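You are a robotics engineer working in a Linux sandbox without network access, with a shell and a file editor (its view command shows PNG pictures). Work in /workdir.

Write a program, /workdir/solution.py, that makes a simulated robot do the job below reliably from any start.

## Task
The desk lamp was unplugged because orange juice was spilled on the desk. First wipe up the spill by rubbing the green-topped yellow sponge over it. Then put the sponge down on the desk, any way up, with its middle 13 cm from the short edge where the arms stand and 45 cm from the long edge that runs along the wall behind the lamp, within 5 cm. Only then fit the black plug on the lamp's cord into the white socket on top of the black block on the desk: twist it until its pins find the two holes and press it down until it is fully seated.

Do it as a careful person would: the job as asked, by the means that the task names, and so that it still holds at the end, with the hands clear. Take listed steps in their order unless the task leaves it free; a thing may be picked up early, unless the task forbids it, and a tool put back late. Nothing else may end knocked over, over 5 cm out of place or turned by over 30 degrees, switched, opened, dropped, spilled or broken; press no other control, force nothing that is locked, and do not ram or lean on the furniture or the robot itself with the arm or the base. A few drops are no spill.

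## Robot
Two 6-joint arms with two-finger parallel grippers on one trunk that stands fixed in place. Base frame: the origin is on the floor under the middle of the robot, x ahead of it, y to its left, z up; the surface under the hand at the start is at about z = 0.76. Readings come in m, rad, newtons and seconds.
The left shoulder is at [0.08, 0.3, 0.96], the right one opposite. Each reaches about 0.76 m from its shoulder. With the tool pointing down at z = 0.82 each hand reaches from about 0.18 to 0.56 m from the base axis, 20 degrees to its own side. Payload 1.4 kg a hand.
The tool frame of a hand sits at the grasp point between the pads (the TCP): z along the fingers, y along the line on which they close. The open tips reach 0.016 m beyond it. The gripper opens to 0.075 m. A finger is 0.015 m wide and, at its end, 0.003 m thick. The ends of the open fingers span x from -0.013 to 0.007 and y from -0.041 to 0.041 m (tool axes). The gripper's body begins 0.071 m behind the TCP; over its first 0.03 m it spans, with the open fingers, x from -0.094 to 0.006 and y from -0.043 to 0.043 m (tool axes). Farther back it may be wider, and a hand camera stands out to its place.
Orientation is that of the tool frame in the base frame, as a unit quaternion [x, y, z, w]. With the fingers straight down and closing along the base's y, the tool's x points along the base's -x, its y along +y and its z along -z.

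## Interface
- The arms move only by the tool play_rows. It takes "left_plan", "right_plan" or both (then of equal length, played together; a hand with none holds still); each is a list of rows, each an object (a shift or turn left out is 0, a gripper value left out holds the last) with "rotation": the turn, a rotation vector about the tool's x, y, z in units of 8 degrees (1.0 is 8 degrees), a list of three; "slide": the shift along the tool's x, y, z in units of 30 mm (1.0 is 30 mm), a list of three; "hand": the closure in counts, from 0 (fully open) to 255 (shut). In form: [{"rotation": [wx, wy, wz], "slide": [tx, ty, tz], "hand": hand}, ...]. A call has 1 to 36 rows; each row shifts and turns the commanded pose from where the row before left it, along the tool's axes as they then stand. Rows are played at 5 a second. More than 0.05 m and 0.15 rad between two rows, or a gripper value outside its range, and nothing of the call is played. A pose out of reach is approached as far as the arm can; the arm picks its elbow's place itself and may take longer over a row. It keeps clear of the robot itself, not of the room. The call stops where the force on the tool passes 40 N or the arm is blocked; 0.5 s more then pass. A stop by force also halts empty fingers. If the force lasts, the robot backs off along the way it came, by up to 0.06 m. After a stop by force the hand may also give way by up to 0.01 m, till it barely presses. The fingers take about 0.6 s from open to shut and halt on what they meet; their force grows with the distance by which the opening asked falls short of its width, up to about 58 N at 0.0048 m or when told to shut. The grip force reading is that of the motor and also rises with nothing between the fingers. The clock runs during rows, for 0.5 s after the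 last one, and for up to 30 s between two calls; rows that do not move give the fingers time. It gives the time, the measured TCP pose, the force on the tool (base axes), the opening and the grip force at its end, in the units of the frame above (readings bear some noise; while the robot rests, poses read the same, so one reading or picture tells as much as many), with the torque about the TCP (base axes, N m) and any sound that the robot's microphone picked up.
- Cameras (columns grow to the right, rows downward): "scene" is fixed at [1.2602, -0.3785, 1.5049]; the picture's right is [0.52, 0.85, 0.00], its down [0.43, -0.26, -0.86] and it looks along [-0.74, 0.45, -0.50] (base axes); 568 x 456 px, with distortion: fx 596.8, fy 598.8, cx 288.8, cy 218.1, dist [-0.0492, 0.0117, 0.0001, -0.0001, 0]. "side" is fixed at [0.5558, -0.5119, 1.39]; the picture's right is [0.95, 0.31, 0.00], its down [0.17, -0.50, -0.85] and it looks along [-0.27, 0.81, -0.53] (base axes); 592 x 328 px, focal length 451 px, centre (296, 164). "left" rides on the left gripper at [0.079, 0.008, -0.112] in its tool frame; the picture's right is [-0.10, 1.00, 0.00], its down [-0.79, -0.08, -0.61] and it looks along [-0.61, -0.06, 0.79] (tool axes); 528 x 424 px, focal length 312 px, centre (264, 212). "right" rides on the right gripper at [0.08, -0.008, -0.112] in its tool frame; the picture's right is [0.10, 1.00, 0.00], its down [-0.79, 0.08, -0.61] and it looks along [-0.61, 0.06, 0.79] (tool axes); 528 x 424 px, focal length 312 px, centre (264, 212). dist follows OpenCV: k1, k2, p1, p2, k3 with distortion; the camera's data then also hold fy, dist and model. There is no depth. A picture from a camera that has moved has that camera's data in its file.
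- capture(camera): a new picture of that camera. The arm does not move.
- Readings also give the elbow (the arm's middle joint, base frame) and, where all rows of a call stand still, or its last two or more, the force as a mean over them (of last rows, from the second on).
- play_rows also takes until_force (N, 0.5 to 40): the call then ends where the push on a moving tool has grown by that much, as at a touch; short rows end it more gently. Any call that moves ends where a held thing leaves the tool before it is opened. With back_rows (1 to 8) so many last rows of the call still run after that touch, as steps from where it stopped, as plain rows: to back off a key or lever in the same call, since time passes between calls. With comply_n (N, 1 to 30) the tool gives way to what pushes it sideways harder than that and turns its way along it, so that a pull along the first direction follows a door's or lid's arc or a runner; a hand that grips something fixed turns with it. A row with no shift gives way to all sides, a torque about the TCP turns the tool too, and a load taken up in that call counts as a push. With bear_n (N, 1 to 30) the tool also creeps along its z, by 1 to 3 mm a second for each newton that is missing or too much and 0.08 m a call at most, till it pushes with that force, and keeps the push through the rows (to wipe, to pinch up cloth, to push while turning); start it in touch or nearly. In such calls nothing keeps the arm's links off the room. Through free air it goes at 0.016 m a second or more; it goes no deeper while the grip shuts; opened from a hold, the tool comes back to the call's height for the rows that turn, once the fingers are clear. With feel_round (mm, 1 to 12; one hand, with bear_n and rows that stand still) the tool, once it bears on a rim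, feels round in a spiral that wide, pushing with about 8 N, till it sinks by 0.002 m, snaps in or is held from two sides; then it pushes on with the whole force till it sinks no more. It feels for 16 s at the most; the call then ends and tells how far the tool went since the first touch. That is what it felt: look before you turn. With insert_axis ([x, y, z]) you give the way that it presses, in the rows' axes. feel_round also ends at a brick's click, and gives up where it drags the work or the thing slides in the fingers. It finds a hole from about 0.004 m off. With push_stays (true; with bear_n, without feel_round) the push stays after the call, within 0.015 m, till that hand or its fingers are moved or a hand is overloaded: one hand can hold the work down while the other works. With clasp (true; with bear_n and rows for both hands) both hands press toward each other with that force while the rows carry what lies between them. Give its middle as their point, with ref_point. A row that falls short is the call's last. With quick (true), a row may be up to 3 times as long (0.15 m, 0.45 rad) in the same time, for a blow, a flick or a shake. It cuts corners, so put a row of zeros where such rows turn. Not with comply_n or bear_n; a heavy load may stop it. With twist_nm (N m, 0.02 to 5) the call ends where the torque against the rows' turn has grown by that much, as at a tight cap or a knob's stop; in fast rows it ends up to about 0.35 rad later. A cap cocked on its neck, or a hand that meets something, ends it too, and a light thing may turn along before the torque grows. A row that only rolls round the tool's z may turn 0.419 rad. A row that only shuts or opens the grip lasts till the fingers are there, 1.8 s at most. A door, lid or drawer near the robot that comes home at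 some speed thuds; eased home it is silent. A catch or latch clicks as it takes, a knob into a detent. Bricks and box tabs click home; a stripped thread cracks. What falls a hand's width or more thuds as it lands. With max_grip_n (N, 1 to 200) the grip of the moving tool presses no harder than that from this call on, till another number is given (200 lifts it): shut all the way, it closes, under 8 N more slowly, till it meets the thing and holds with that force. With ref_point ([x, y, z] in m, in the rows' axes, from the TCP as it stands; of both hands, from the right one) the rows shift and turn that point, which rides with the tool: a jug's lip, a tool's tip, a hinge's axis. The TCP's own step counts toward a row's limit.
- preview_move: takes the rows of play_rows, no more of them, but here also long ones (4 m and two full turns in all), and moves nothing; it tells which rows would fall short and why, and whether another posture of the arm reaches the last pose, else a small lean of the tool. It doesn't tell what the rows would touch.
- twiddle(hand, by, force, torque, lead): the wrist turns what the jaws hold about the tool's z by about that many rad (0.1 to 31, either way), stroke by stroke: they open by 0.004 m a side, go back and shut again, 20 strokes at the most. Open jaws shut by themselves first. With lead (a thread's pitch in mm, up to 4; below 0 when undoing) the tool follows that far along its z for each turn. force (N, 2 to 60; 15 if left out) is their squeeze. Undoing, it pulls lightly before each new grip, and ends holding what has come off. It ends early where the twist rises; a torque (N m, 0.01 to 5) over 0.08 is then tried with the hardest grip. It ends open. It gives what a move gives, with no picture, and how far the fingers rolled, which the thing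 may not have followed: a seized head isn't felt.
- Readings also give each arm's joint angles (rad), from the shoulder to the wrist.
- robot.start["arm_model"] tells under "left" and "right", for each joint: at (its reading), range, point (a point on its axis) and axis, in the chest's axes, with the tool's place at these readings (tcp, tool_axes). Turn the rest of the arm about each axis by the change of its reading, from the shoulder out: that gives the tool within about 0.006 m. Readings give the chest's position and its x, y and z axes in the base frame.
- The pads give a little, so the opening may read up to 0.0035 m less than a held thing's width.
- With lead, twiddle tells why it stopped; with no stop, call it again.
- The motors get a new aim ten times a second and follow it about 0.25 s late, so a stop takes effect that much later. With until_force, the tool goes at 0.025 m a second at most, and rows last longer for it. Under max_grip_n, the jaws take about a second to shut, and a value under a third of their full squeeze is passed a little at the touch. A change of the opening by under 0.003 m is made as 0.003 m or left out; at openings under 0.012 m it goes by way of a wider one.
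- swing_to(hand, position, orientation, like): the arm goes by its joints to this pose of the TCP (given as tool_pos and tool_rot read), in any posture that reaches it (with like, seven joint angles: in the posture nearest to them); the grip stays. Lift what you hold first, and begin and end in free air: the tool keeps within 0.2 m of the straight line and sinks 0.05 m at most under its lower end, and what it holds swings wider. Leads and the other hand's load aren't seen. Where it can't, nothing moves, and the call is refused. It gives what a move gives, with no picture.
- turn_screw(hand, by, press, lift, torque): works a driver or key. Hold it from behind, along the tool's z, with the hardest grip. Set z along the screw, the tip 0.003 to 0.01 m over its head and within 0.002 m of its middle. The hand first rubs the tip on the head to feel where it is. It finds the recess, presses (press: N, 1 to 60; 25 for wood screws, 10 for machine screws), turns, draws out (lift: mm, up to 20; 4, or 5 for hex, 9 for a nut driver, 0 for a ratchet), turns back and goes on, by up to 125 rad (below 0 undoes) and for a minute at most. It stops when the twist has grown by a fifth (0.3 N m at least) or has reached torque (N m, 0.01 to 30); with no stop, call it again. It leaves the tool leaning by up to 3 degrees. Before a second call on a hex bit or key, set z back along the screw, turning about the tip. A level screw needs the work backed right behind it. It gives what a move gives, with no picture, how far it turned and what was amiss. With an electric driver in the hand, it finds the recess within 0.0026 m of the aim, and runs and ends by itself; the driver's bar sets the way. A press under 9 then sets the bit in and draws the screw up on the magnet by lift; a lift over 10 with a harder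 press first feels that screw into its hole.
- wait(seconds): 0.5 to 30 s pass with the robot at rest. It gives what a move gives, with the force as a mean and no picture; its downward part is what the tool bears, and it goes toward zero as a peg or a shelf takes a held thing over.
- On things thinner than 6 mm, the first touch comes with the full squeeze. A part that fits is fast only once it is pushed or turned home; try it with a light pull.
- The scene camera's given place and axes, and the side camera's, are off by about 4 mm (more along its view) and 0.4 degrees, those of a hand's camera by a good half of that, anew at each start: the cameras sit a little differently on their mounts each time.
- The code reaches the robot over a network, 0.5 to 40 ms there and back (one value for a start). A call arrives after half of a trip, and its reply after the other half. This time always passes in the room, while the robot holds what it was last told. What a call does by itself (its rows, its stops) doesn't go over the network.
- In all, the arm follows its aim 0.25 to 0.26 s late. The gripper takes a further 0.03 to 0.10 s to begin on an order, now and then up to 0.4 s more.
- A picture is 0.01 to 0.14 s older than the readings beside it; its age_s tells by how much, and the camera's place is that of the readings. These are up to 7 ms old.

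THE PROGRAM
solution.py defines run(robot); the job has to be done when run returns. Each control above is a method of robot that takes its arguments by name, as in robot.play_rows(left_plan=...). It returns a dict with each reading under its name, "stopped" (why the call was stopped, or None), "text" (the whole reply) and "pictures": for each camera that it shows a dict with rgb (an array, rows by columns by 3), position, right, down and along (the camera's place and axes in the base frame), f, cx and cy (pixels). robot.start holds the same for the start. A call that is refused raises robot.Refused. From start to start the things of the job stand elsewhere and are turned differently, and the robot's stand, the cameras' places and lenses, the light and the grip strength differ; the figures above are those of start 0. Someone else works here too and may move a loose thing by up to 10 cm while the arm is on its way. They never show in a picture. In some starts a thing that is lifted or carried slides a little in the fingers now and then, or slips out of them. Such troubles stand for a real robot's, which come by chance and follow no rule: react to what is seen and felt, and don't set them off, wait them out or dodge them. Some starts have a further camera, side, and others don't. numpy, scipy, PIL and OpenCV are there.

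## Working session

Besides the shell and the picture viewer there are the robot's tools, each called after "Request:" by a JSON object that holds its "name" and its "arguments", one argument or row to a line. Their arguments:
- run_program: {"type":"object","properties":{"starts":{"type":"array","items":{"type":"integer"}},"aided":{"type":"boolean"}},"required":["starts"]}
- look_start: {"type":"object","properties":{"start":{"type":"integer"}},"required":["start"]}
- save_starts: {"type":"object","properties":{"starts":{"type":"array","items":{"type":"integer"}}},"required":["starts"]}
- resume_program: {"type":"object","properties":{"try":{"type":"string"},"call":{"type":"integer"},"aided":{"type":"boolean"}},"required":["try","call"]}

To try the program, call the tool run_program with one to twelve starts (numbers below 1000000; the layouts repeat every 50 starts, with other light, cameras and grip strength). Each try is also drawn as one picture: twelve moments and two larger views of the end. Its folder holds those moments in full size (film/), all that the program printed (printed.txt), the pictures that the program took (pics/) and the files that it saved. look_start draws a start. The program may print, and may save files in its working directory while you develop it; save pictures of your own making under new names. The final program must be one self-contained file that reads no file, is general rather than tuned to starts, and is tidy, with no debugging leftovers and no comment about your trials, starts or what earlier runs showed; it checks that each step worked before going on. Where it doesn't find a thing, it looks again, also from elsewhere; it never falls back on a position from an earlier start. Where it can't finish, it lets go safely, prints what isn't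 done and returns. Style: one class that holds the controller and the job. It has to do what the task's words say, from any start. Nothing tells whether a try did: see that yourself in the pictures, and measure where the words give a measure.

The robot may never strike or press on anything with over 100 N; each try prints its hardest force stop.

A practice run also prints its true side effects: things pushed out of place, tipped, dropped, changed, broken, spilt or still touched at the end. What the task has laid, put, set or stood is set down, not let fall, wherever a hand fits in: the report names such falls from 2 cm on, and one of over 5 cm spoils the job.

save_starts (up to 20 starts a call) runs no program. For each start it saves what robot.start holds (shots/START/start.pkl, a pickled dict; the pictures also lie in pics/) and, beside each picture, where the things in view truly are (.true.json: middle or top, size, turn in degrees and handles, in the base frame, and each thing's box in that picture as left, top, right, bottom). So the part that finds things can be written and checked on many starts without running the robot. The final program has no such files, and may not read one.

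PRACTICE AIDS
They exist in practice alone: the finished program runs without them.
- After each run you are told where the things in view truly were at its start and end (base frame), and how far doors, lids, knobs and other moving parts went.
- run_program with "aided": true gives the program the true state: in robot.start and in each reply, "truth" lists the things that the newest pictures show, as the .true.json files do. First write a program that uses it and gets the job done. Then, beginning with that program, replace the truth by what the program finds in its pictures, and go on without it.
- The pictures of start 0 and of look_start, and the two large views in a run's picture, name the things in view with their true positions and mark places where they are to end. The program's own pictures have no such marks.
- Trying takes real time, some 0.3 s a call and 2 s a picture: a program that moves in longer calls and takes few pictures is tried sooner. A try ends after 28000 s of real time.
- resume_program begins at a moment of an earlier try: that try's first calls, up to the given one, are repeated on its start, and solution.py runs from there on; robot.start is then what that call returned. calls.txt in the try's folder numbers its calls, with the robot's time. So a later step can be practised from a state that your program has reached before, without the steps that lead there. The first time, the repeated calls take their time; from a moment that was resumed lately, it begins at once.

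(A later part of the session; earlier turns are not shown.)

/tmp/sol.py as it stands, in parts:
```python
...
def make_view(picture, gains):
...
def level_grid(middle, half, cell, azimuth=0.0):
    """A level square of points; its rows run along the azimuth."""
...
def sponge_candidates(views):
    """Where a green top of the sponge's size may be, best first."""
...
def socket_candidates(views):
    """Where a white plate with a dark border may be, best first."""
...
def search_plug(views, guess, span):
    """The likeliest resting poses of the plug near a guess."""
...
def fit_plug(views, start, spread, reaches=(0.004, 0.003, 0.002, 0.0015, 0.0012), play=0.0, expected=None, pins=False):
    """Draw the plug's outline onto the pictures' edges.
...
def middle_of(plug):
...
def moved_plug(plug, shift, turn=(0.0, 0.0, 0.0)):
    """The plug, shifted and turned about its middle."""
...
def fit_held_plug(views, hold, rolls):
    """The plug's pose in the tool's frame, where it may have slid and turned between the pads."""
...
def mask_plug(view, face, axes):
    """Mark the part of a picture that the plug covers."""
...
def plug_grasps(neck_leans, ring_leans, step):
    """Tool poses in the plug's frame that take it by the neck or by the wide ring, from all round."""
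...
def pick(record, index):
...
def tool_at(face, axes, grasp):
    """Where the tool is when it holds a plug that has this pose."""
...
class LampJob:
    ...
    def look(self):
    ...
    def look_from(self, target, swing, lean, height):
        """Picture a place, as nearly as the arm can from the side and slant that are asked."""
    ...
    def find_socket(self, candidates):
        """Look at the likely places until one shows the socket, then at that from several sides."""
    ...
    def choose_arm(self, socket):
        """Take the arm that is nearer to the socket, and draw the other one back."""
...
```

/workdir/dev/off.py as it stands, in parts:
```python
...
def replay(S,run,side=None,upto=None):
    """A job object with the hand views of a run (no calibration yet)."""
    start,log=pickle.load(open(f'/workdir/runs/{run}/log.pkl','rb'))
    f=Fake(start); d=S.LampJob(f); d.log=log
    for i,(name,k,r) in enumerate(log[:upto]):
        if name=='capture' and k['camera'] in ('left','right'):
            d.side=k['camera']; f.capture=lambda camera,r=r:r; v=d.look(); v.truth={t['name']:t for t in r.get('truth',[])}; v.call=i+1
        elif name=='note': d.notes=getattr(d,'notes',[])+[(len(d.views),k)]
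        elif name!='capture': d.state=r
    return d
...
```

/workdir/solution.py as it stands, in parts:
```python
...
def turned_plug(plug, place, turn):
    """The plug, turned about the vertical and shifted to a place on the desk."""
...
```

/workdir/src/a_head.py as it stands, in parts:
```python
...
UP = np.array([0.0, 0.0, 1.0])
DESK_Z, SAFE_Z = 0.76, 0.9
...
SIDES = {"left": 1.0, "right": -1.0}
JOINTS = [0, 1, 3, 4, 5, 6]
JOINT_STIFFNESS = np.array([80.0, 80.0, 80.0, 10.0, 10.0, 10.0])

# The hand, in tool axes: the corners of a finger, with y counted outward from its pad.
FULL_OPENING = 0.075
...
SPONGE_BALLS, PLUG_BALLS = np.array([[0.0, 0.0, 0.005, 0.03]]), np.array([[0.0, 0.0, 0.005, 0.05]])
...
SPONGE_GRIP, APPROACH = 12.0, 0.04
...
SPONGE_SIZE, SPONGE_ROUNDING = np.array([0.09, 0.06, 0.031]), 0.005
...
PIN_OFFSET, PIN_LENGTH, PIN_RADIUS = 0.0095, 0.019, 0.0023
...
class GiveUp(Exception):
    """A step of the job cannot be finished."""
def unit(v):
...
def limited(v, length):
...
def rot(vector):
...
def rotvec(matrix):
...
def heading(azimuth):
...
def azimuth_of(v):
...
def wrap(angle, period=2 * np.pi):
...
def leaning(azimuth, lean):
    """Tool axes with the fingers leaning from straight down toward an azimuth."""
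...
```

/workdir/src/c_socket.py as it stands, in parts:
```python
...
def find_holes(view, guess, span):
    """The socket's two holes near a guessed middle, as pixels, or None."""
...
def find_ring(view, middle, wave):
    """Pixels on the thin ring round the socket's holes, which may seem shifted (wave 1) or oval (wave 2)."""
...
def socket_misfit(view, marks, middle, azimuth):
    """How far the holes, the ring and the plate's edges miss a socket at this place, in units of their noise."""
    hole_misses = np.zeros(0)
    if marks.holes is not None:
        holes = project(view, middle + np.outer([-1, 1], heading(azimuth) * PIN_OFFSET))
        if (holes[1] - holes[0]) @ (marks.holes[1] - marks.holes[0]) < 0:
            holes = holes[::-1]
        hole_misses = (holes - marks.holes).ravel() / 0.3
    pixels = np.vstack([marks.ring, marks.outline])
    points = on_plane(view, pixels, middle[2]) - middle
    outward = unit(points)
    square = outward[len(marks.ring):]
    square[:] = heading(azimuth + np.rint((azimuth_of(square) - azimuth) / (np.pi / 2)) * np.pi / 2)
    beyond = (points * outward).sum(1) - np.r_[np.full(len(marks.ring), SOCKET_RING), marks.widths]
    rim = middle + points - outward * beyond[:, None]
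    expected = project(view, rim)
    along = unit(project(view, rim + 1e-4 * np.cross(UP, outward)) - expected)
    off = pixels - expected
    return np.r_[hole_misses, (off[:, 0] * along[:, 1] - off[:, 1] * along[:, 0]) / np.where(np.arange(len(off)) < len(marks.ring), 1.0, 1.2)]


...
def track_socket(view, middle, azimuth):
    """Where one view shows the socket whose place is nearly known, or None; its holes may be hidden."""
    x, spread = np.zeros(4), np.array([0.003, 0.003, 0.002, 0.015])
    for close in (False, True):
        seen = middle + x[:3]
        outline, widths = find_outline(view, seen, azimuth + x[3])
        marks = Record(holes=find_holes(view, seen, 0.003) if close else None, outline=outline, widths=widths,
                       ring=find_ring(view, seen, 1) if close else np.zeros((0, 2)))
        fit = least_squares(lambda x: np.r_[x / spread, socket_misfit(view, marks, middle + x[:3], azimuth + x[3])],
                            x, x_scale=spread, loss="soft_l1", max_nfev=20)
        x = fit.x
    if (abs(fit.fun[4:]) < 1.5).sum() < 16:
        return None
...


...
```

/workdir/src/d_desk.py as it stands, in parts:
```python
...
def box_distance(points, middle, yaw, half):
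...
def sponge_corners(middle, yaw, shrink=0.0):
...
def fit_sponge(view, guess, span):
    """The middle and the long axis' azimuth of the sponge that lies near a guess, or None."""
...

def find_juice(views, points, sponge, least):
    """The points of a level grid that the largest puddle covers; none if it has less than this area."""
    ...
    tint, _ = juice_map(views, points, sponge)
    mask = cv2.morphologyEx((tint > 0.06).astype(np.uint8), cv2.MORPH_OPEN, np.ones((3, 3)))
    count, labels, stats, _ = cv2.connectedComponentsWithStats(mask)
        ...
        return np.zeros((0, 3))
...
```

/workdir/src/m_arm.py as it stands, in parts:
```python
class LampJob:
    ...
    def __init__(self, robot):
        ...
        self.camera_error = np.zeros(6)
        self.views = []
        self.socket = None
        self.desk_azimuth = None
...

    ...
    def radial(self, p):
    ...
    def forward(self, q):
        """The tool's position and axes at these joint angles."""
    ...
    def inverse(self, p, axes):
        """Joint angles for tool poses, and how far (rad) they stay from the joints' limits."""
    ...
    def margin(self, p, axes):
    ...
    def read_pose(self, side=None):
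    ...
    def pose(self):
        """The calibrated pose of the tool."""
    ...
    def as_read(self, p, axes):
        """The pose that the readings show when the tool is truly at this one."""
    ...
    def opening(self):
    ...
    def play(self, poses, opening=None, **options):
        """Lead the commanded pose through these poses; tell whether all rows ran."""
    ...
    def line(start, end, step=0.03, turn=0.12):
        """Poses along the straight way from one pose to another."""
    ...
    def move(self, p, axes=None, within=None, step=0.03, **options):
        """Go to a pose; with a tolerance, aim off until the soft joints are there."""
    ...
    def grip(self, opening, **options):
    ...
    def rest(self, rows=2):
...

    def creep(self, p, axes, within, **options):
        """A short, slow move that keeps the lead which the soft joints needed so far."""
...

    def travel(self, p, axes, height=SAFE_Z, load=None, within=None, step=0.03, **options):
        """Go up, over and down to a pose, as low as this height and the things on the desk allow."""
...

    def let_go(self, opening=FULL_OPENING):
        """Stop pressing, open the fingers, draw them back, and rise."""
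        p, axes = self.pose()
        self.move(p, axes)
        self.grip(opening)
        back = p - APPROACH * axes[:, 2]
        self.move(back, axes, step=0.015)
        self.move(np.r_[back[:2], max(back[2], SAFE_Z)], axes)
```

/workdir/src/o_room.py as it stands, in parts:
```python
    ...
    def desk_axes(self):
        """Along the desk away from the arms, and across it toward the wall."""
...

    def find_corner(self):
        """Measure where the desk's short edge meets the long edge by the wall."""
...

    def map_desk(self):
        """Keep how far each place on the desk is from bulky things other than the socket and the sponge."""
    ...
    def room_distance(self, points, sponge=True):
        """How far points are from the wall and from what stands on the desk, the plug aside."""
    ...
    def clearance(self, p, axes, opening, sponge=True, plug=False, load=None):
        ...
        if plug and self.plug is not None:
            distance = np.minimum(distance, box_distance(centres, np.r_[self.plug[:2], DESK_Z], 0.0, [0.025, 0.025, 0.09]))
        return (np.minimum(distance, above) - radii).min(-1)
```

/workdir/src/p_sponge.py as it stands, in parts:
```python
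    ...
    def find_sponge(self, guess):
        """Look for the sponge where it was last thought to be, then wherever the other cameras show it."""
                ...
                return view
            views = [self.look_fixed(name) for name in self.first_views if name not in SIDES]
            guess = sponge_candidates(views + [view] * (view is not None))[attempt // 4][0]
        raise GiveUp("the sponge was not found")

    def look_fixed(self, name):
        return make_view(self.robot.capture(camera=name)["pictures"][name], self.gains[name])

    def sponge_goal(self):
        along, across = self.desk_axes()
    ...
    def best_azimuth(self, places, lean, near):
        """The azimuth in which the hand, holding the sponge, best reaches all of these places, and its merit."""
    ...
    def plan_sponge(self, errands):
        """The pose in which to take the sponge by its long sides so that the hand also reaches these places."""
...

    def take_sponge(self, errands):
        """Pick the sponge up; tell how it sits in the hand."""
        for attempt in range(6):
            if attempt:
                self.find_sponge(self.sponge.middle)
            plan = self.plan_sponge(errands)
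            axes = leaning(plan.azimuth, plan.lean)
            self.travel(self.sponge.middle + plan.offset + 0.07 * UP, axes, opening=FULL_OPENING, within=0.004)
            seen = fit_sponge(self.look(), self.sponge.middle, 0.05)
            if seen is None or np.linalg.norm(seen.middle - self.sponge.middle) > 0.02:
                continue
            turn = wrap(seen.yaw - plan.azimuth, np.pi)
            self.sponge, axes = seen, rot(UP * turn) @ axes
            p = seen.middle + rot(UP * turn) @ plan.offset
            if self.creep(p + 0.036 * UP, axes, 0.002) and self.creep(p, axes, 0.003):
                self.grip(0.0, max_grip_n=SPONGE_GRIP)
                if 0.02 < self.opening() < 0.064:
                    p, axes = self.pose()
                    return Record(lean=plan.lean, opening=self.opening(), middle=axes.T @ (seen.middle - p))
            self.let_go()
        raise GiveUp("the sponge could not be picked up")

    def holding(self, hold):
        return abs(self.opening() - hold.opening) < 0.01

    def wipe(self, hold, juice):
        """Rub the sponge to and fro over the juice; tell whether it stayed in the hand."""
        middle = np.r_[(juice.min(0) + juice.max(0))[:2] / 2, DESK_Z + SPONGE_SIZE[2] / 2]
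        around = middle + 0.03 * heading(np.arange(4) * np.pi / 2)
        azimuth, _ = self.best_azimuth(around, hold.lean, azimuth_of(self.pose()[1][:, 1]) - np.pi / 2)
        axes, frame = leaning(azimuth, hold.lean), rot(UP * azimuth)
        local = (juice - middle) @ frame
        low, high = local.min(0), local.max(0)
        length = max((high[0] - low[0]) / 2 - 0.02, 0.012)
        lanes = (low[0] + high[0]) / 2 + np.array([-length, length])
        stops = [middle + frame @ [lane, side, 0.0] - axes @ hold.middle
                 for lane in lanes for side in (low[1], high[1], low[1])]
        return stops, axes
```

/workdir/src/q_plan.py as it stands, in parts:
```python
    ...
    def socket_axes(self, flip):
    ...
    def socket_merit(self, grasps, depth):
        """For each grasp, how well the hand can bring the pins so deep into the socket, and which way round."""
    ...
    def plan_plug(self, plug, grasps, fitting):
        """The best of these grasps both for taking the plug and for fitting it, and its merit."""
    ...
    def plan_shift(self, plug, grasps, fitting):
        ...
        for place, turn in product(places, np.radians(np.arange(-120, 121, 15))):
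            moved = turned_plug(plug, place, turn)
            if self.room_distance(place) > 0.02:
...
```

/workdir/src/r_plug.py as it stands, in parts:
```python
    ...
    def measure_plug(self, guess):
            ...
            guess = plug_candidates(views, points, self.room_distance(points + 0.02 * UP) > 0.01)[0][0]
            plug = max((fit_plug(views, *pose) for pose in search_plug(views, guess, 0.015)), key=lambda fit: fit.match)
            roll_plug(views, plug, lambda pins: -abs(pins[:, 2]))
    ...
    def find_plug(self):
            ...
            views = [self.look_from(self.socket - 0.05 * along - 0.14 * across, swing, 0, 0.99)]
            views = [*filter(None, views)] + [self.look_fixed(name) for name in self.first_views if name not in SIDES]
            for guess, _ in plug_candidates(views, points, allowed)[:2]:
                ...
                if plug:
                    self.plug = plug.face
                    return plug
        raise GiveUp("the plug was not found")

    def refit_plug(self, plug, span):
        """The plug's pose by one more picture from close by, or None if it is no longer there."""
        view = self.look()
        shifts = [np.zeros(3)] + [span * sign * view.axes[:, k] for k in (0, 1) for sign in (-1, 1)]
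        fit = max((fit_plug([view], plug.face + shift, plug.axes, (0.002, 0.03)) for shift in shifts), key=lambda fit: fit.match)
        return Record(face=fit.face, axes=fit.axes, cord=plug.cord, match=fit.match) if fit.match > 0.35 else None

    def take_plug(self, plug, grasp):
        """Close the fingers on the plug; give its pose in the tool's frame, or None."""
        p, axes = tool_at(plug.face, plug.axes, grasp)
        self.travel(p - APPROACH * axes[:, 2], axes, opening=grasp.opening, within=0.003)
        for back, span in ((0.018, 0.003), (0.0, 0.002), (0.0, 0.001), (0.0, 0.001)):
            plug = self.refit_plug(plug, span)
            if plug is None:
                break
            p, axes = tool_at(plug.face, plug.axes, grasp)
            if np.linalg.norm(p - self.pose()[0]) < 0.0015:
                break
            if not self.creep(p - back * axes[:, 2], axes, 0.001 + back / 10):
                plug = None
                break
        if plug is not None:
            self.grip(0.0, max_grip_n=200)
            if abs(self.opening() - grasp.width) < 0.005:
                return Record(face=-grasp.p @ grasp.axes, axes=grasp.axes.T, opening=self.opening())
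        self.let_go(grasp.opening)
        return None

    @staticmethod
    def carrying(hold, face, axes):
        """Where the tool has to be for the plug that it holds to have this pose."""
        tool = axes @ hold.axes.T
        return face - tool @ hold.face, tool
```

View /tmp/m.png

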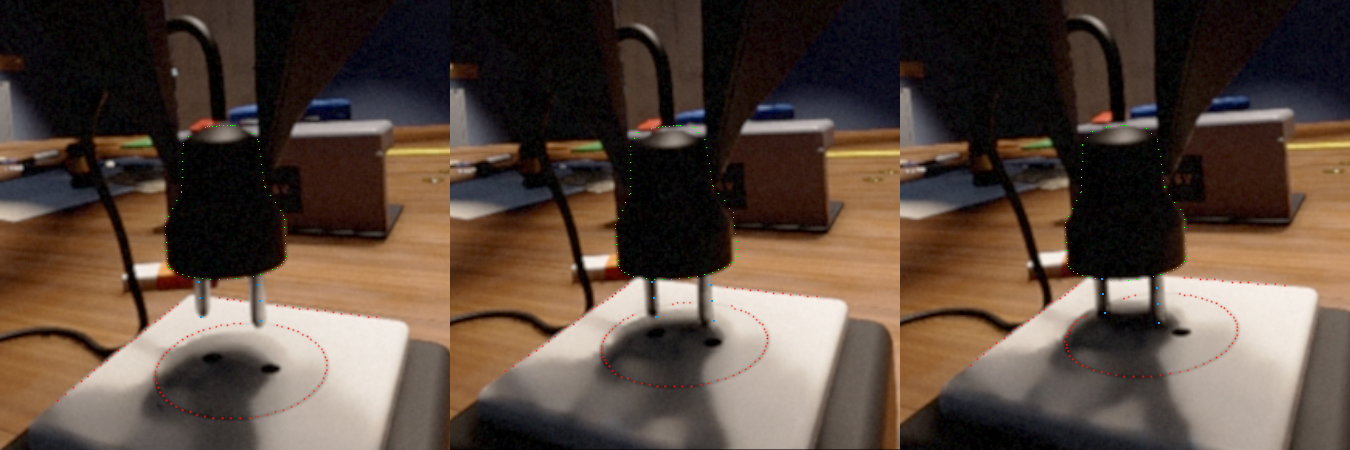

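```bash
cd /workdir && python3 - <<'E'
p='src/c_socket.py'; s=open(p).read()
s=s.replace('''        marks = Record(holes=find_holes(view, seen, 0.003) if close else None, outline=outline, widths=widths,
                       ring=find_ring(view, seen, 1) if close else np.zeros((0, 2)))''','''        marks = Record(holes=None, outline=outline, widths=widths, ring=find_ring(view, seen, 1) if close else np.zeros((0, 2)))''')
s=s.replace("(off[:, 0] * along[:, 1] - off[:, 1] * along[:, 0]) / np.where(np.arange(len(off)) < len(marks.ring), 1.0, 1.2)]","off[:, 0] * along[:, 1] - off[:, 1] * along[:, 0]]")
open(p,'w').write(s)

p='src/m_arm.py'; s=open(p).read()
a=s.index('    def creep('); b=s.index('    def travel(')
s=s[:a]+'''    def follow(self, corners, step, **options):
        """Lead the commanded pose along straight lines through these poses."""
        corners = [self.aim[self.side]] + corners
        return self.play([pose for a, b in zip(corners, corners[1:]) for pose in self.line(a, b, step)], **options)

    def approach(self, p, axes, via, within, point=np.zeros(3)):
        """Come to a pose again and again by the same way, aiming off by the miss that the joints' friction leaves."""
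        goal, miss = self.as_read(p, axes), None
        for attempt in range(4):
            aim = goal[0] + self.lead[:3], rot(self.lead[3:]) @ goal[1]
            if not self.follow([(aim[0] + offset, aim[1]) for offset in via] + [aim, aim], 0.008):
                return False
            now, before = self.read_pose(), miss
            miss = goal[0] - now[0] + (goal[1] - now[1]) @ point
            blocked = before is not None and np.linalg.norm(miss - before) < 0.3 * np.linalg.norm(before)
            if np.linalg.norm(miss / within) < 1 or blocked:
                break
            twist = rotvec(goal[1] @ now[1].T)
            lead = self.lead + (0.7 if attempt else 0.9) * np.r_[goal[0] - now[0], twist]
            self.lead = np.r_[limited(lead[:3], 0.014), limited(lead[3:], 0.06)]
        return True

    def bearing(self, pose, point, force):
        """The pose to command so that, held at this pose, the soft joints put a force on a point of the tool."""
        q = self.inverse(*pose)[0]
        places = np.array([p + axes @ point for p, axes in map(self.forward, q + 1e-4 * np.eye(7, 6))])
        limits = np.array(self.robot.start["arm_model"][self.side]["range"])[JOINTS]
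        aim = q + (places[:6] - places[6]) / 1e-4 @ force / JOINT_STIFFNESS
        return self.forward(np.clip(aim, limits[:, 0] + 0.03, limits[:, 1] - 0.03))

    def bear(self, point, force):
        """Build a force up, or let it down, on what the tool rests against."""
        ends = [self.inverse(*pose)[0] for pose in (self.aim[self.side], self.bearing(self.read_pose(), point, force))]
        count = 2 + int(abs(ends[1] - ends[0]).max() / 0.04)
        return self.follow([self.forward(q) for q in np.linspace(*ends, count)[1:]] + [self.forward(ends[1])], 0.02)

'''+s[b:]
s=s.replace("        self.views = []\n","        self.lead = np.zeros(6)\n        self.views = []\n")
s=s.replace('''    def let_go(self, opening=FULL_OPENING):
        """Stop pressing, open the fingers, draw them back, and rise."""
        p, axes = self.pose()
        self.move(p, axes)
        self.grip(opening)
        back = p - APPROACH * axes[:, 2]
        self.move(back, axes, step=0.015)
        self.move(np.r_[back[:2], max(back[2], SAFE_Z)], axes)
''','''    def let_go(self, opening=FULL_OPENING, back=None):
        """Stop pressing, open the fingers, draw them back, and rise."""
        self.bear(np.zeros(3), -UP)
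        self.play([self.aim[self.side]] * 3, opening)
        p, axes = self.pose()
        back = p + (-APPROACH * axes[:, 2] if back is None else back)
        self.move(back, axes, step=0.012)
        self.move(np.r_[back[:2], max(back[2], SAFE_Z)], axes)
''')
open(p,'w').write(s)

p='src/p_sponge.py'; s=open(p).read()
a=s.index('    def take_sponge(')
s=s[:a]+'''    def take_sponge(self, errands):
        """Pick the sponge up; tell how it sits in the hand."""
        for attempt in range(6):
            if attempt:
                self.find_sponge(self.sponge.middle)
            plan = self.plan_sponge(errands)
            axes = leaning(plan.azimuth, plan.lean)
            self.travel(self.sponge.middle + plan.offset + 0.06 * UP, axes, opening=FULL_OPENING, within=0.005)
            seen = fit_sponge(self.look(), self.sponge.middle, 0.05)
            if seen is None or np.linalg.norm(seen.middle - self.sponge.middle) > 0.02:
                continue
            turn = wrap(seen.yaw - plan.azimuth, np.pi)
            self.sponge, axes, self.lead = seen, rot(UP * turn) @ axes, np.zeros(6)
            p = seen.middle + rot(UP * turn) @ plan.offset
            if self.approach(p + 0.036 * UP, axes, [0.015 * UP], 0.003):
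                seen = fit_sponge(self.look(), seen.middle, 0.03)
                if seen is not None and np.linalg.norm(seen.middle - self.sponge.middle) > 0.008:
                    continue
                if self.approach(p, axes, [], 0.004):
                    self.grip(0.0, max_grip_n=SPONGE_GRIP)
                    if 0.02 < self.opening() < 0.064:
                        p, axes = self.pose()
                        return Record(lean=plan.lean, middle=axes.T @ (self.sponge.middle - p) * [1, 0, 1])
            self.let_go(back=0.04 * UP)
        raise GiveUp("the sponge could not be picked up")

    def holding(self):
        return self.opening() > 0.015

    def bring_sponge(self, hold, middle, axes):
        """Carry the sponge low over the desk and lower it onto a place; tell whether it is still in the hand."""
        p = middle - axes @ hold.middle
        arrived = self.travel(p + 0.012 * UP, axes, p[2] + 0.018, SPONGE_BALLS, step=0.02)
        self.sponge.middle = np.r_[(self.pose()[0] + self.pose()[1] @ hold.middle)[:2], middle[2]]
        return arrived and self.follow([self.bearing(self.as_read(p, axes), hold.middle, -2 * UP)] * 2, 0.008) and self.holding()

    def wipe(self, hold, juice, force):
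        """Rub the sponge to and fro over the juice; tell whether it stayed in the hand."""
        middle = np.r_[(juice.min(0) + juice.max(0))[:2] / 2, DESK_Z + SPONGE_SIZE[2] / 2]
        around = middle + 0.03 * heading(np.arange(4) * np.pi / 2)
        azimuth, _ = self.best_azimuth(around, hold.lean, azimuth_of(self.pose()[1][:, 1]) - np.pi / 2)
        axes, frame = leaning(azimuth, hold.lean), rot(UP * azimuth)
        local = (juice - middle) @ frame
        low, high = local.min(0), local.max(0)
        along = (low[0] + high[0]) / 2 + max((high[0] - low[0]) / 2 - 0.02, 0.012) * np.array([-1, 1])
        across = (low[1] + high[1]) / 2 + max((high[1] - low[1]) / 2 + 0.005, 0.03) * np.array([-1, 1, -1])
        stops = [self.free_for_sponge(middle + frame @ [lane, side, 0.0], middle, azimuth) for lane in along for side in across]
        if not self.bring_sponge(hold, stops[0], axes):
            return False
        depth = 0.003
        for stroke in (stops[:3], stops[3:], stops[:3], stops[3:]):
            poses = [self.as_read(stop - axes @ hold.middle - depth * UP, axes) for stop in stroke]
            rubbed = self.follow([self.bearing(pose, hold.middle, -force * UP) for pose in poses], 0.015)
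            self.sponge.middle = np.r_[(self.pose()[0] + self.pose()[1] @ hold.middle)[:2], middle[2]]
            if not (rubbed and self.holding()):
                return False
            depth += np.clip(0.0005 * (force - self.force()[2]), -0.002, 0.002)
        return True

    def free_for_sponge(self, stop, middle, azimuth):
        """The place nearest to the end of a stroke at which the sponge touches neither the block nor the plug."""
        for share in np.linspace(1, 0, 11):
            place = middle + share * (stop - middle)
            rim = sponge_corners(place, azimuth)[::2]
            rim = np.vstack([rim, (rim[:, None] + rim[None]).reshape(-1, 3) / 2])
            beside_plug = self.plug is None or box_distance(middle_of(self.plug), place, azimuth, SPONGE_SIZE * [0.5, 0.5, 9]) > 0.025
            if self.room_distance(rim, sponge=False).min() > 0.006 and beside_plug:
                break
        return place

    def put_sponge_down(self, hold):
        """Set the sponge down where it belongs and let go of it."""
        goal = self.sponge_goal()
        azimuth, _ = self.best_azimuth(goal[None], hold.lean, azimuth_of(self.pose()[1][:, 1]) - np.pi / 2)
        self.bring_sponge(hold, goal, leaning(azimuth, hold.lean))

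    def look_for_juice(self, place, half, least):
        """The points of the desk round a place that are wet."""
        along, across = self.desk_axes()
        points = level_grid([place[0], place[1], DESK_Z], half, 0.002, self.desk_azimuth)
        views = [self.look_from(points[len(points) // 2, len(points) // 2], swing, 0, 0.99) for swing in (-25, 25)]
        views = [*filter(None, views), *self.fresh_views()]
        allowed = ((points - self.corner) @ along > 0.008) & (self.room_distance(points, sponge=False) > 0.008)
        return find_juice(views, points, allowed, self.sponge, least)

    def clean_up(self):
        """Wipe until the desk looks dry, and leave the sponge in its place."""
        along, across = self.desk_axes()
        for place in (self.sponge.middle, self.socket - 0.1 * along - 0.2 * across, self.socket - 0.3 * across):
            juice = self.look_for_juice(place, 0.2, 0.001)
            if len(juice):
                break
        else:
            raise GiveUp("the spill was not found")
        spill, wipes = juice.mean(0), 0
        for _ in range(8):
            hold = self.take_sponge([juice.mean(0)] * (len(juice) > 0) + [self.sponge_goal()] if len(juice) else [self.sponge_goal()])
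            if len(juice) == 0 or self.wipe(hold, juice, 5.0 + 2.0 * wipes):
                wipes += len(juice) > 0
                self.put_sponge_down(hold)
            self.let_go(back=0.04 * UP)
            self.find_sponge(self.sponge.middle)
            if len(juice) and wipes:
                juice = self.look_for_juice(spill, 0.13, 0.00012 * wipes ** 2)
            if len(juice) == 0 and np.linalg.norm(self.sponge.middle - self.sponge_goal()) < 0.025:
                return
        raise GiveUp("juice is left on the desk" if len(juice) else "the sponge is not in its place")
'''
s=s.replace("hold = self.take_sponge([juice.mean(0)] * (len(juice) > 0) + [self.sponge_goal()] if len(juice) else [self.sponge_goal()])","hold = self.take_sponge([self.sponge_goal(), juice.mean(0)] if len(juice) else [self.sponge_goal()])")
s=s.replace('''            views = [self.look_fixed(name) for name in self.first_views if name not in SIDES]
            guess = sponge_candidates(views + [view] * (view is not None))[attempt // 4][0]''','''            guess = sponge_candidates([*filter(None, [view]), *self.fresh_views()])[attempt // 4][0]''')
s=s.replace('''    def look_fixed(self, name):
        return make_view(self.robot.capture(camera=name)["pictures"][name], self.gains[name])

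''','')
open(p,'w').write(s)

p='src/o_room.py'; s=open(p).read()
s=s.replace('''    def find_corner(self):''','''    def fresh_views(self):
        """New pictures from the fixed cameras."""
        return [make_view(self.robot.capture(camera=name)["pictures"][name], self.gains[name])
                for name in self.first_views if name not in SIDES]

    def find_corner(self):''')
s=s.replace("np.r_[self.plug[:2], DESK_Z]","np.r_[middle_of(self.plug)[:2], DESK_Z]")
open(p,'w').write(s)

p='src/d_desk.py'; s=open(p).read()
s=s.replace("def find_juice(views, points, sponge, least):","def find_juice(views, points, allowed, sponge, least):")
s=s.replace("(tint > 0.06).astype(np.uint8)","((tint > 0.06) & allowed).astype(np.uint8)")
open(p,'w').write(s)

p='src/r_plug.py'; s=open(p).read()
s=s.replace("plug = max((fit_plug(views, *pose) for pose in search_plug(views, guess, 0.015)), key=lambda fit: fit.match)",
"fits = [fit_plug(views, start, [0.01] * 3 + [0.3] * 3 + [0.0004], play=0.0012) for start in search_plug(views, guess, 0.015)]\n            plug = max(fits, key=lambda fit: fit.match)")
s=s.replace("views = [*filter(None, views)] + [self.look_fixed(name) for name in self.first_views if name not in SIDES]","views = [*filter(None, views), *self.fresh_views()]")
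s=s.replace("self.plug = plug.face\n","self.plug = plug\n")
a=s.index('    def refit_plug(')
s=s[:a]+'''    def refit_plug(self, plug, span):
        """The plug's pose by one more picture from close by, or None if it is no longer there."""
        view = self.look()
        shifts = [np.zeros(3)] + [span * sign * view.axes[:, k] for k in (0, 1) for sign in (-1, 1)]
        fits = [fit_plug([view], moved_plug(plug, shift), [0.002] * 3 + [0.03] * 3 + [0.0001], expected=plug) for shift in shifts]
        fit = max(fits, key=lambda fit: fit.score)
        return Record(**{**vars(plug), **vars(fit)}) if fit.match > 0.35 else None

    def take_plug(self, plug, grasp):
        """Close the fingers on the plug; give its pose in the tool's frame, or None."""
        p, axes = tool_at(plug.face, plug.axes, grasp)
        self.travel(p - APPROACH * axes[:, 2], axes, opening=grasp.opening, within=0.004)
        self.lead, back = np.zeros(6), -0.012 * axes[:, 2]
        for short in (0.02, 0.0, 0.0, None):
            plug = self.refit_plug(plug, 0.003)
            if plug is None:
                break
            p, axes = tool_at(plug.face, plug.axes, grasp)
            if short is None or np.linalg.norm((p - self.pose()[0]) @ axes / [0.002, 0.004, 0.003]) < 1:
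                self.grip(0.0, max_grip_n=200)
                if abs(self.opening() - grasp.width) > 0.005:
                    break
                p, axes = self.pose()
                hold = Record(face=(plug.face - p) @ axes, axes=axes.T @ plug.axes, swell=plug.swell)
                return moved_plug(hold, -middle_of(hold) * [0, 1, 0])
            if not self.approach(p - short * axes[:, 2], axes, [back], 0.002):
                break
        self.let_go(grasp.opening)
        return None

    @staticmethod
    def carrying(hold, face, axes):
        """Where the tool has to be for the plug that it holds to have this pose."""
        tool = axes @ hold.axes.T
        return face - tool @ hold.face, tool

    def held(self, hold):
        """The pose of the plug in the hand, in the base frame."""
        p, axes = self.pose()
        return Record(face=p + axes @ hold.face, axes=axes @ hold.axes)

    def carry_plug(self, hold, p, axes):
        """Take the plug to a pose of the tool, no higher than need be; tell whether it is still in the hand."""
        arrived = self.travel(p, axes, DESK_Z + 0.06, PLUG_BALLS, step=0.02) and self.rest(1)
        self.plug = self.held(hold)
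        return arrived and self.holding()

    def inspect_plug(self, hold, rolls):
        """Measure how the plug sits in the hand, with the bare desk behind it; None if it is lost."""
        along, across = self.desk_axes()
        p = self.socket - 0.06 * along - 0.13 * across + 0.03 * UP
        leans = np.radians(np.arange(0, 61, 5))
        axes = leaning(self.radial(p), leans)
        axes = axes[np.minimum(self.margin(p, axes), 0.2).argmax()]
        if not self.carry_plug(hold, p, axes):
            return None
        view = self.look()
        return Record(**vars(fit_held_plug([view], hold, rolls)), view=view)
'''
open(p,'w').write(s)

open('src/s_fit.py','w').write('''
    # --------------------------------------------------------- fitting the plug

    def hover(self, hold, socket, axes, height, within):
        """Hold the plug with its pins so high above the holes, coming from above."""
        p, tool = self.carrying(hold, socket + (PIN_LENGTH + height) * UP, axes)
        aside = 0.008 * heading(self.radial(socket) - np.pi / 2)
        tips = hold.face - PIN_LENGTH * hold.axes[:, 2]
        return self.approach(p, tool, [0.015 * UP + aside, 0.015 * UP], np.array([within, within, 0.003]), tips) and self.holding()

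    def sunk(self, hold, socket):
        """How deep the pins are below the socket's plate, by the readings less what the links give."""
        return socket[2] + PIN_LENGTH - self.held(hold).face[2] - FLEX * max(self.force()[2], 0.0)

    def wiggle(self, hold, radius, twist):
        """Lead the pins round in a circle, twisting the plug to and fro."""
        (p, axes), tips = self.aim[self.side], hold.face - PIN_LENGTH * hold.axes[:, 2]
        poses = []
        for phase in np.linspace(0, 1, 17)[1:]:
            size = np.sin(np.pi * phase) ** 0.5 if phase < 1 else 0.0
            turned = rot(UP * twist * size * np.sin(6 * np.pi * phase)) @ axes
            poses.append((p + (axes - turned) @ tips + radius * size * heading(4 * np.pi * phase), turned))
        return self.follow(poses, 0.03)

    def press_home(self, hold):
        """Press the plug down, harder and harder, until it snaps in; tell whether it did."""
        point = middle_of(hold)
        for force in (10, 15, 20, 24, 28, 31, 34):
            if not self.bear(point, -force * UP) or "snap" in self.state["text"] or self.force()[2] > 33:
                break
        return "snap" in self.state["text"]
''')
p='src/a_head.py'; s=open(p).read()
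s=s.replace("JOINT_STIFFNESS = np.array([80.0, 80.0, 80.0, 10.0, 10.0, 10.0])\n","JOINT_STIFFNESS = np.array([80.0, 80.0, 80.0, 10.0, 10.0, 10.0])\nFLEX = 0.00022\n")
open(p,'w').write(s)
p='src/q_plan.py'; s=open(p).read()
s=s.replace("moved = turned_plug(plug, place, turn)","moved = moved_plug(plug, (place - middle_of(plug)) * [1, 1, 0], turn * UP)")
open(p,'w').write(s)
E
cat > dev/devtools.py <<'E'

import pickle, time
np.set_printoptions(precision=1,suppress=True,linewidth=200,floatmode='fixed')
class Tap:
    """Records every reply, for offline replay."""
    def __init__(s,robot): s.robot=robot; s.start=robot.start; s.Refused=robot.Refused; s.log=[]; s.truth=robot.start.get('truth')
    def __getattr__(s,name):
        def call(**k):
            r=getattr(s.robot,name)(**k); s.log.append((name,k,r)); s.truth=r.get('truth') or s.truth
            if r.get('stopped') or 'out of reach' in r['text'] or 'heard' in r['text']:
                s.say('  !',(r.get('stopped') or '')[:70],[l[:60] for l in r['text'].split('\n') if 'reach' in l or 'heard' in l])
            return r
        return call
    def say(s,*a):
        open('trace.txt','a').write('%3d '%len(s.log)+' '.join(str(x) for x in a)+'\n')
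class Dev(LampJob):
    def __init__(s,robot): super().__init__(Tap(robot)); s.say=s.robot.say
    def show(s,tag='',what='lamp plug'):
        r=s.state; k=s.side; p,R=s.pose(); t=s.thing(what)
        s.say(tag,'p',p*1000,'az %.0f lean %.0f'%(np.degrees(azimuth_of(R[:,1]))-90,np.degrees(np.arccos(-R[2,2]))),'F',r[k+'_wrist_force'],'w',r[k+'_grip_width'],t and (t['centre'],t.get('yaw'),t.get('tilt')))
    def thing(s,n):
        for t in s.robot.truth or []:
            if t['name']==n: return t
    def note(s,**k): s.robot.log.append(('note',k,s.state))
    def save(s): pickle.dump((s.robot.start,s.robot.log,dict(joint_error=s.joint_error,camera_error=s.camera_error,socket=s.socket,desk_azimuth=s.desk_azimuth,corner=s.corner,bulky=s.bulky,sponge=s.sponge)),open('log.pkl','wb'))
def prep(d):
    V=list(d.first_views.values()); sp=sponge_candidates(V)[0][0]
    C=[c for c,_ in socket_candidates(V) if np.linalg.norm(c-sp)<0.45]
    d.choose_arm(C[0]); d.find_socket(C); d.find_sponge(sp); d.find_corner(); d.map_desk()
E
cat > dev/e14.py <<'E'
def run(robot):
    d=Dev(robot)
    try:
        prep(d)
        G=plug_grasps(range(25,86,5),range(25,71,5),5); fit,flip=d.socket_merit(G,0.008)
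        for attempt in range(3):
            plug=d.find_plug(); d.say('plug',plug.face*1000,'%.2f %.2f'%(plug.match,plug.sure),len(plug.faces),'swell',plug.swell*1000)
            i,m=d.plan_plug(plug,G,fit); g=pick(G,i); d.say('plan %.2f'%m,g.neck,np.degrees(g.lean))
            hold0=d.take_plug(plug,g); d.show('took')
            if hold0 is None: continue
            d.note(hold=vars(hold0))
            hold=d.inspect_plug(hold0,np.radians([0,-15,15,-30,30])); d.show('inspect')
            if hold: break
        d.say('hold',(hold.face-hold0.face)*1000,np.degrees(rotvec(hold0.axes.T@hold.axes)),'%.2f'%hold.match)
        A=d.socket_axes(flip[i]); S=d.socket; d.lead=np.zeros(6)
        if not d.carry_plug(hold,*d.carrying(hold,S+0.045*UP,A)): return
        d.hover(hold,S,A,0.012,0.002); v=d.look(); d.show('hover')
        h2=fit_held_plug([hold.view,v],hold,[0.0]); d.say('hold2',(h2.face-hold.face)*1000,np.degrees(rotvec(hold.axes.T@h2.axes)),'%.2f'%h2.match); hold=h2
        w=d.held(hold); t=track_socket(mask_plug(v,w.face,w.axes),S,d.desk_azimuth); d.say('socket',(t.middle-S)*1000); S=t.middle
        d.hover(hold,S,A,0.005,0.001)
        def st(tag): d.show(tag+' off %s sunk %.1f'%((d.held(hold).face-S)[:2]*1000,d.sunk(hold,S)*1000))
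        st('low'); a=d.aim[d.side]
        d.follow([(a[0]-0.014*UP,a[1])]*2,0.004); d.look(); st('down')
        for r in (0.004,0.007):
            if d.sunk(hold,S)>0.0025: break
            d.wiggle(hold,r,0.1); d.look(); st('wiggle')
        if d.sunk(hold,S)>0.0025:
            for f in (10,15,20,24,28,31,34):
                ok=d.bear(middle_of(hold),-f*UP); st('press %d'%f)
                if not ok or 'snap' in d.state['text']: break
            d.bear(middle_of(hold),-2*UP); d.look(); st('unload')
            p,R=d.pose(); d.let_go(0.05,-0.05*unit(R[:,2]*[1,1,0])+0.015*UP); d.look(); d.show('end')
    finally: d.save()
E
sed -i "s/    start,log=pickle.load(open(f'\/workdir\/runs\/{run}\/log.pkl','rb'))/    start,log,*cal=pickle.load(open(f'\/workdir\/runs\/{run}\/log.pkl','rb'))/; s/    f=Fake(start); d=S.LampJob(f); d.log=log/    f=Fake(start); d=S.LampJob(f); d.log=log; vars(d).update(cal[0] if cal else {})/" dev/off.py
bash dev/build.sh e14
```

```text
(no output)
```

Request:
{"name": "run_program", "arguments": {
  "starts": [39,5,1,2],
  "aided": true
}}

```text
start 39: the program ran to its end; ended at 91 s after 73 calls; force stops 0; side effects: lamp cord is still touched; sponge was laid on the spill, not wiped over it; picture: runs/026_start39/film.png
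truly, at the start (base frame, m): sponge middle [0.319, 0.251, 0.776]; desk middle [1.135, -0.18, 0.38], turned 0.0 degrees; lamp plug middle [0.468, 0.261, 0.778], turned 0.0 degrees; desk socket middle [0.53, 0.38, 0.794], turned 0.0 degrees; magnifying glass middle [0.35, -0.26, 0.769], turned 12.0 degrees; ruler middle [0.45, -0.355, 0.761], turned 1.0 degrees; coin middle [0.43, -0.185, 0.761], turned 150.0 degrees; coin middle [0.5, -0.18, 0.761], turned 0.0 degrees; coin middle [0.465, -0.14, 0.761], turned 50.0 degrees; coin middle [0.515, -0.125, 0.761], turned 100.0 degrees; calculator middle [0.65, -0.22, 0.77], turned -8.0 degrees; highlighter middle [0.76, -0.27, 0.769], turned 75.0 degrees; lamp cord middle [0.63, 0.295, 0.77]
truly, at the end (base frame, m): sponge middle [0.319, 0.251, 0.776]; desk middle [1.135, -0.18, 0.38], turned 0.0 degrees; lamp plug middle [0.53, 0.38, 0.816], turned 0.0 degrees; desk socket middle [0.53, 0.38, 0.794], turned 0.0 degrees; lamp cord middle [0.653, 0.351, 0.801]; eraser middle [0.65, 0.235, 0.766], turned 25.0 degrees; magnifying glass middle [0.35, -0.26, 0.769], turned 12.0 degrees; note checker middle [0.63, 0.07, 0.804], turned 0.0 degrees; desk lamp switch middle [0.83, 0.369, 0.785], turned to 12.0 degrees (shut -12.0, open 12.0); ruler middle [0.45, -0.355, 0.761], turned 1.0 degrees; socket block cord middle [0.53, 0.466, 0.538]; coin middle [0.43, -0.185, 0.761], turned 150.0 degrees; note checker switch middle [0.7, 0.086, 0.851], turned to -12.0 degrees (shut -12.0, open 12.0); coin middle [0.465, -0.14, 0.761], turned 50.0 degrees; coin middle [0.5, -0.18, 0.761], turned 0.0 degrees; coin middle [0.515, -0.125, 0.761], turned 100.0 degrees
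truly, parts that move: note checker switch turns from -12 (shut) to 12 (open) degrees: -12 at the start, -12 to -12 on the way, -12 at the end; desk lamp switch turns from -12 (shut) to 12 (open) degrees: 12 at the start, 12 to 12 on the way, 12 at the end

start 5: the program ran to its end; ended at 177 s after 145 calls; force stops 0; side effects: lamp plug is still touched; sponge was laid on the spill, not wiped over it; picture: runs/026_start5/film.png
truly, at the start (base frame, m): sponge middle [0.38, 0.21, 0.776]; desk middle [1.185, -0.23, 0.38], turned 0.0 degrees; lamp plug middle [0.604, 0.177, 0.789], turned 103.0 degrees; desk socket middle [0.58, 0.33, 0.794], turned 0.0 degrees; coin middle [0.515, -0.19, 0.761], turned 50.0 degrees; coin middle [0.48, -0.235, 0.761], turned 150.0 degrees; magnifying glass middle [0.4, -0.31, 0.769], turned 12.0 degrees; coin middle [0.565, -0.175, 0.761], turned 100.0 degrees; coin middle [0.55, -0.23, 0.761], turned 0.0 degrees; note checker middle [0.68, 0.02, 0.804], turned 0.0 degrees
truly, at the end (base frame, m): sponge middle [0.38, 0.21, 0.776]; desk middle [1.185, -0.23, 0.38], turned 0.0 degrees; lamp plug middle [0.579, 0.335, 0.835], turned 179.0 degrees; desk socket middle [0.58, 0.33, 0.794], turned 0.0 degrees; lamp cord middle [0.669, 0.343, 0.811]; eraser middle [0.7, 0.185, 0.766], turned 25.0 degrees; desk lamp switch middle [0.88, 0.319, 0.785], turned to 12.0 degrees (shut -12.0, open 12.0); note checker middle [0.694, 0.016, 0.804], turned 0.0 degrees; magnifying glass middle [0.4, -0.31, 0.769], turned 12.0 degrees; socket block cord middle [0.58, 0.416, 0.538]; note checker switch middle [0.764, 0.031, 0.851], turned to -12.0 degrees (shut -12.0, open 12.0); coin middle [0.48, -0.235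, 0.761], turned 150.0 degrees; coin middle [0.515, -0.19, 0.761], turned 50.0 degrees; ruler middle [0.5, -0.405, 0.761], turned 1.0 degrees; coin middle [0.55, -0.23, 0.761], turned 0.0 degrees; coin middle [0.565, -0.175, 0.761], turned 100.0 degrees
truly, parts that move: note checker switch turns from -12 (shut) to 12 (open) degrees: -12 at the start, -12 to -12 on the way, -12 at the end; desk lamp switch turns from -12 (shut) to 12 (open) degrees: 12 at the start, 12 to 12 on the way, 12 at the end

start 1: the program ran to its end; ended at 98 s after 82 calls; force stops 0; side effects: sponge was laid on the spill, not wiped over it; picture: runs/026_start1/film.png
truly, at the start (base frame, m): sponge middle [0.346, 0.269, 0.776]; desk middle [1.135, -0.18, 0.38], turned 0.0 degrees; lamp plug middle [0.557, 0.251, 0.789], turned -30.0 degrees; desk socket middle [0.53, 0.38, 0.794], turned 0.0 degrees; coin middle [0.465, -0.14, 0.761], turned 50.0 degrees; coin middle [0.43, -0.185, 0.761], turned 150.0 degrees; coin middle [0.515, -0.125, 0.761], turned 100.0 degrees; magnifying glass middle [0.35, -0.26, 0.769], turned 12.0 degrees; coin middle [0.5, -0.18, 0.761], turned 0.0 degrees; note checker middle [0.63, 0.07, 0.804], turned 0.0 degrees
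truly, at the end (base frame, m): sponge middle [0.346, 0.269, 0.776]; desk middle [1.135, -0.18, 0.38], turned 0.0 degrees; lamp plug middle [0.53, 0.38, 0.82], turned 0.0 degrees; desk socket middle [0.53, 0.38, 0.794], turned 0.0 degrees; lamp cord middle [0.658, 0.351, 0.802]; eraser middle [0.65, 0.235, 0.766], turned 25.0 degrees; magnifying glass middle [0.35, -0.26, 0.769], turned 12.0 degrees; note checker middle [0.63, 0.07, 0.804], turned 0.0 degrees; coin middle [0.43, -0.185, 0.761], turned 150.0 degrees; ruler middle [0.45, -0.355, 0.761], turned 1.0 degrees; socket block cord middle [0.53, 0.466, 0.538]; coin middle [0.465, -0.14, 0.761], turned 50.0 degrees; note checker switch middle [0.7, 0.086, 0.851], turned to -12.0 degrees (shut -12.0, open 12.0); coin middle [0.5, -0.18, 0.761], turned 0.0 degrees; desk lamp switch middle [0.83, 0.369, 0.785], turned to 12.0 degrees (shut -12.0, open 12.0); coin middle [0.515, -0.125, 0.761], turned 100.0 degrees
truly, parts that move: note checker switch turns from -12 (shut) to 12 (open) degrees: -12 at the start, -12 to -12 on the way, -12 at the end; desk lamp switch turns from -12 (shut) to 12 (open) degrees: 12 at the start, 12 to 12 on the way, 12 at the end

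start 2: the program ran to its end; ended at 128 s after 108 calls; force stops 0; side effects: sponge was laid on the spill, not wiped over it; picture: runs/026_start2/film.png
truly, at the start (base frame, m): sponge middle [0.364, 0.262, 0.776]; desk middle [1.185, -0.18, 0.38], turned 0.0 degrees; lamp plug middle [0.484, 0.3, 0.789], turned -107.0 degrees; desk socket middle [0.58, 0.38, 0.794], turned 0.0 degrees; coin middle [0.48, -0.185, 0.761], turned 150.0 degrees; coin middle [0.515, -0.14, 0.761], turned 50.0 degrees; magnifying glass middle [0.4, -0.26, 0.769], turned 12.0 degrees; coin middle [0.565, -0.125, 0.761], turned 100.0 degrees; coin middle [0.55, -0.18, 0.761], turned 0.0 degrees; lamp cord middle [0.649, 0.336, 0.787]
truly, at the end (base frame, m): sponge middle [0.364, 0.262, 0.776]; desk middle [1.185, -0.18, 0.38], turned 0.0 degrees; lamp plug middle [0.58, 0.38, 0.816], turned 0.0 degrees; desk socket middle [0.58, 0.38, 0.794], turned 0.0 degrees; lamp cord middle [0.681, 0.366, 0.796]; eraser middle [0.7, 0.235, 0.766], turned 25.0 degrees; magnifying glass middle [0.4, -0.26, 0.769], turned 12.0 degrees; note checker middle [0.68, 0.07, 0.804], turned 0.0 degrees; note checker switch middle [0.75, 0.086, 0.851], turned to -12.0 degrees (shut -12.0, open 12.0); coin middle [0.48, -0.185, 0.761], turned 150.0 degrees; socket block cord middle [0.58, 0.466, 0.538]; desk lamp switch middle [0.88, 0.369, 0.785], turned to 12.0 degrees (shut -12.0, open 12.0); ruler middle [0.5, -0.355, 0.761], turned 1.0 degrees; coin middle [0.515, -0.14, 0.761], turned 50.0 degrees; coin middle [0.55, -0.18, 0.761], turned 0.0 degrees; coin middle [0.565, -0.125, 0.761], turned 100.0 degrees
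truly, parts that move: note checker switch turns from -12 (shut) to 12 (open) degrees: -12 at the start, -12 to -12 on the way, -12 at the end; desk lamp switch turns from -12 (shut) to 12 (open) degrees: 12 at the start, 12 to 12 on the way, 12 at the end
```

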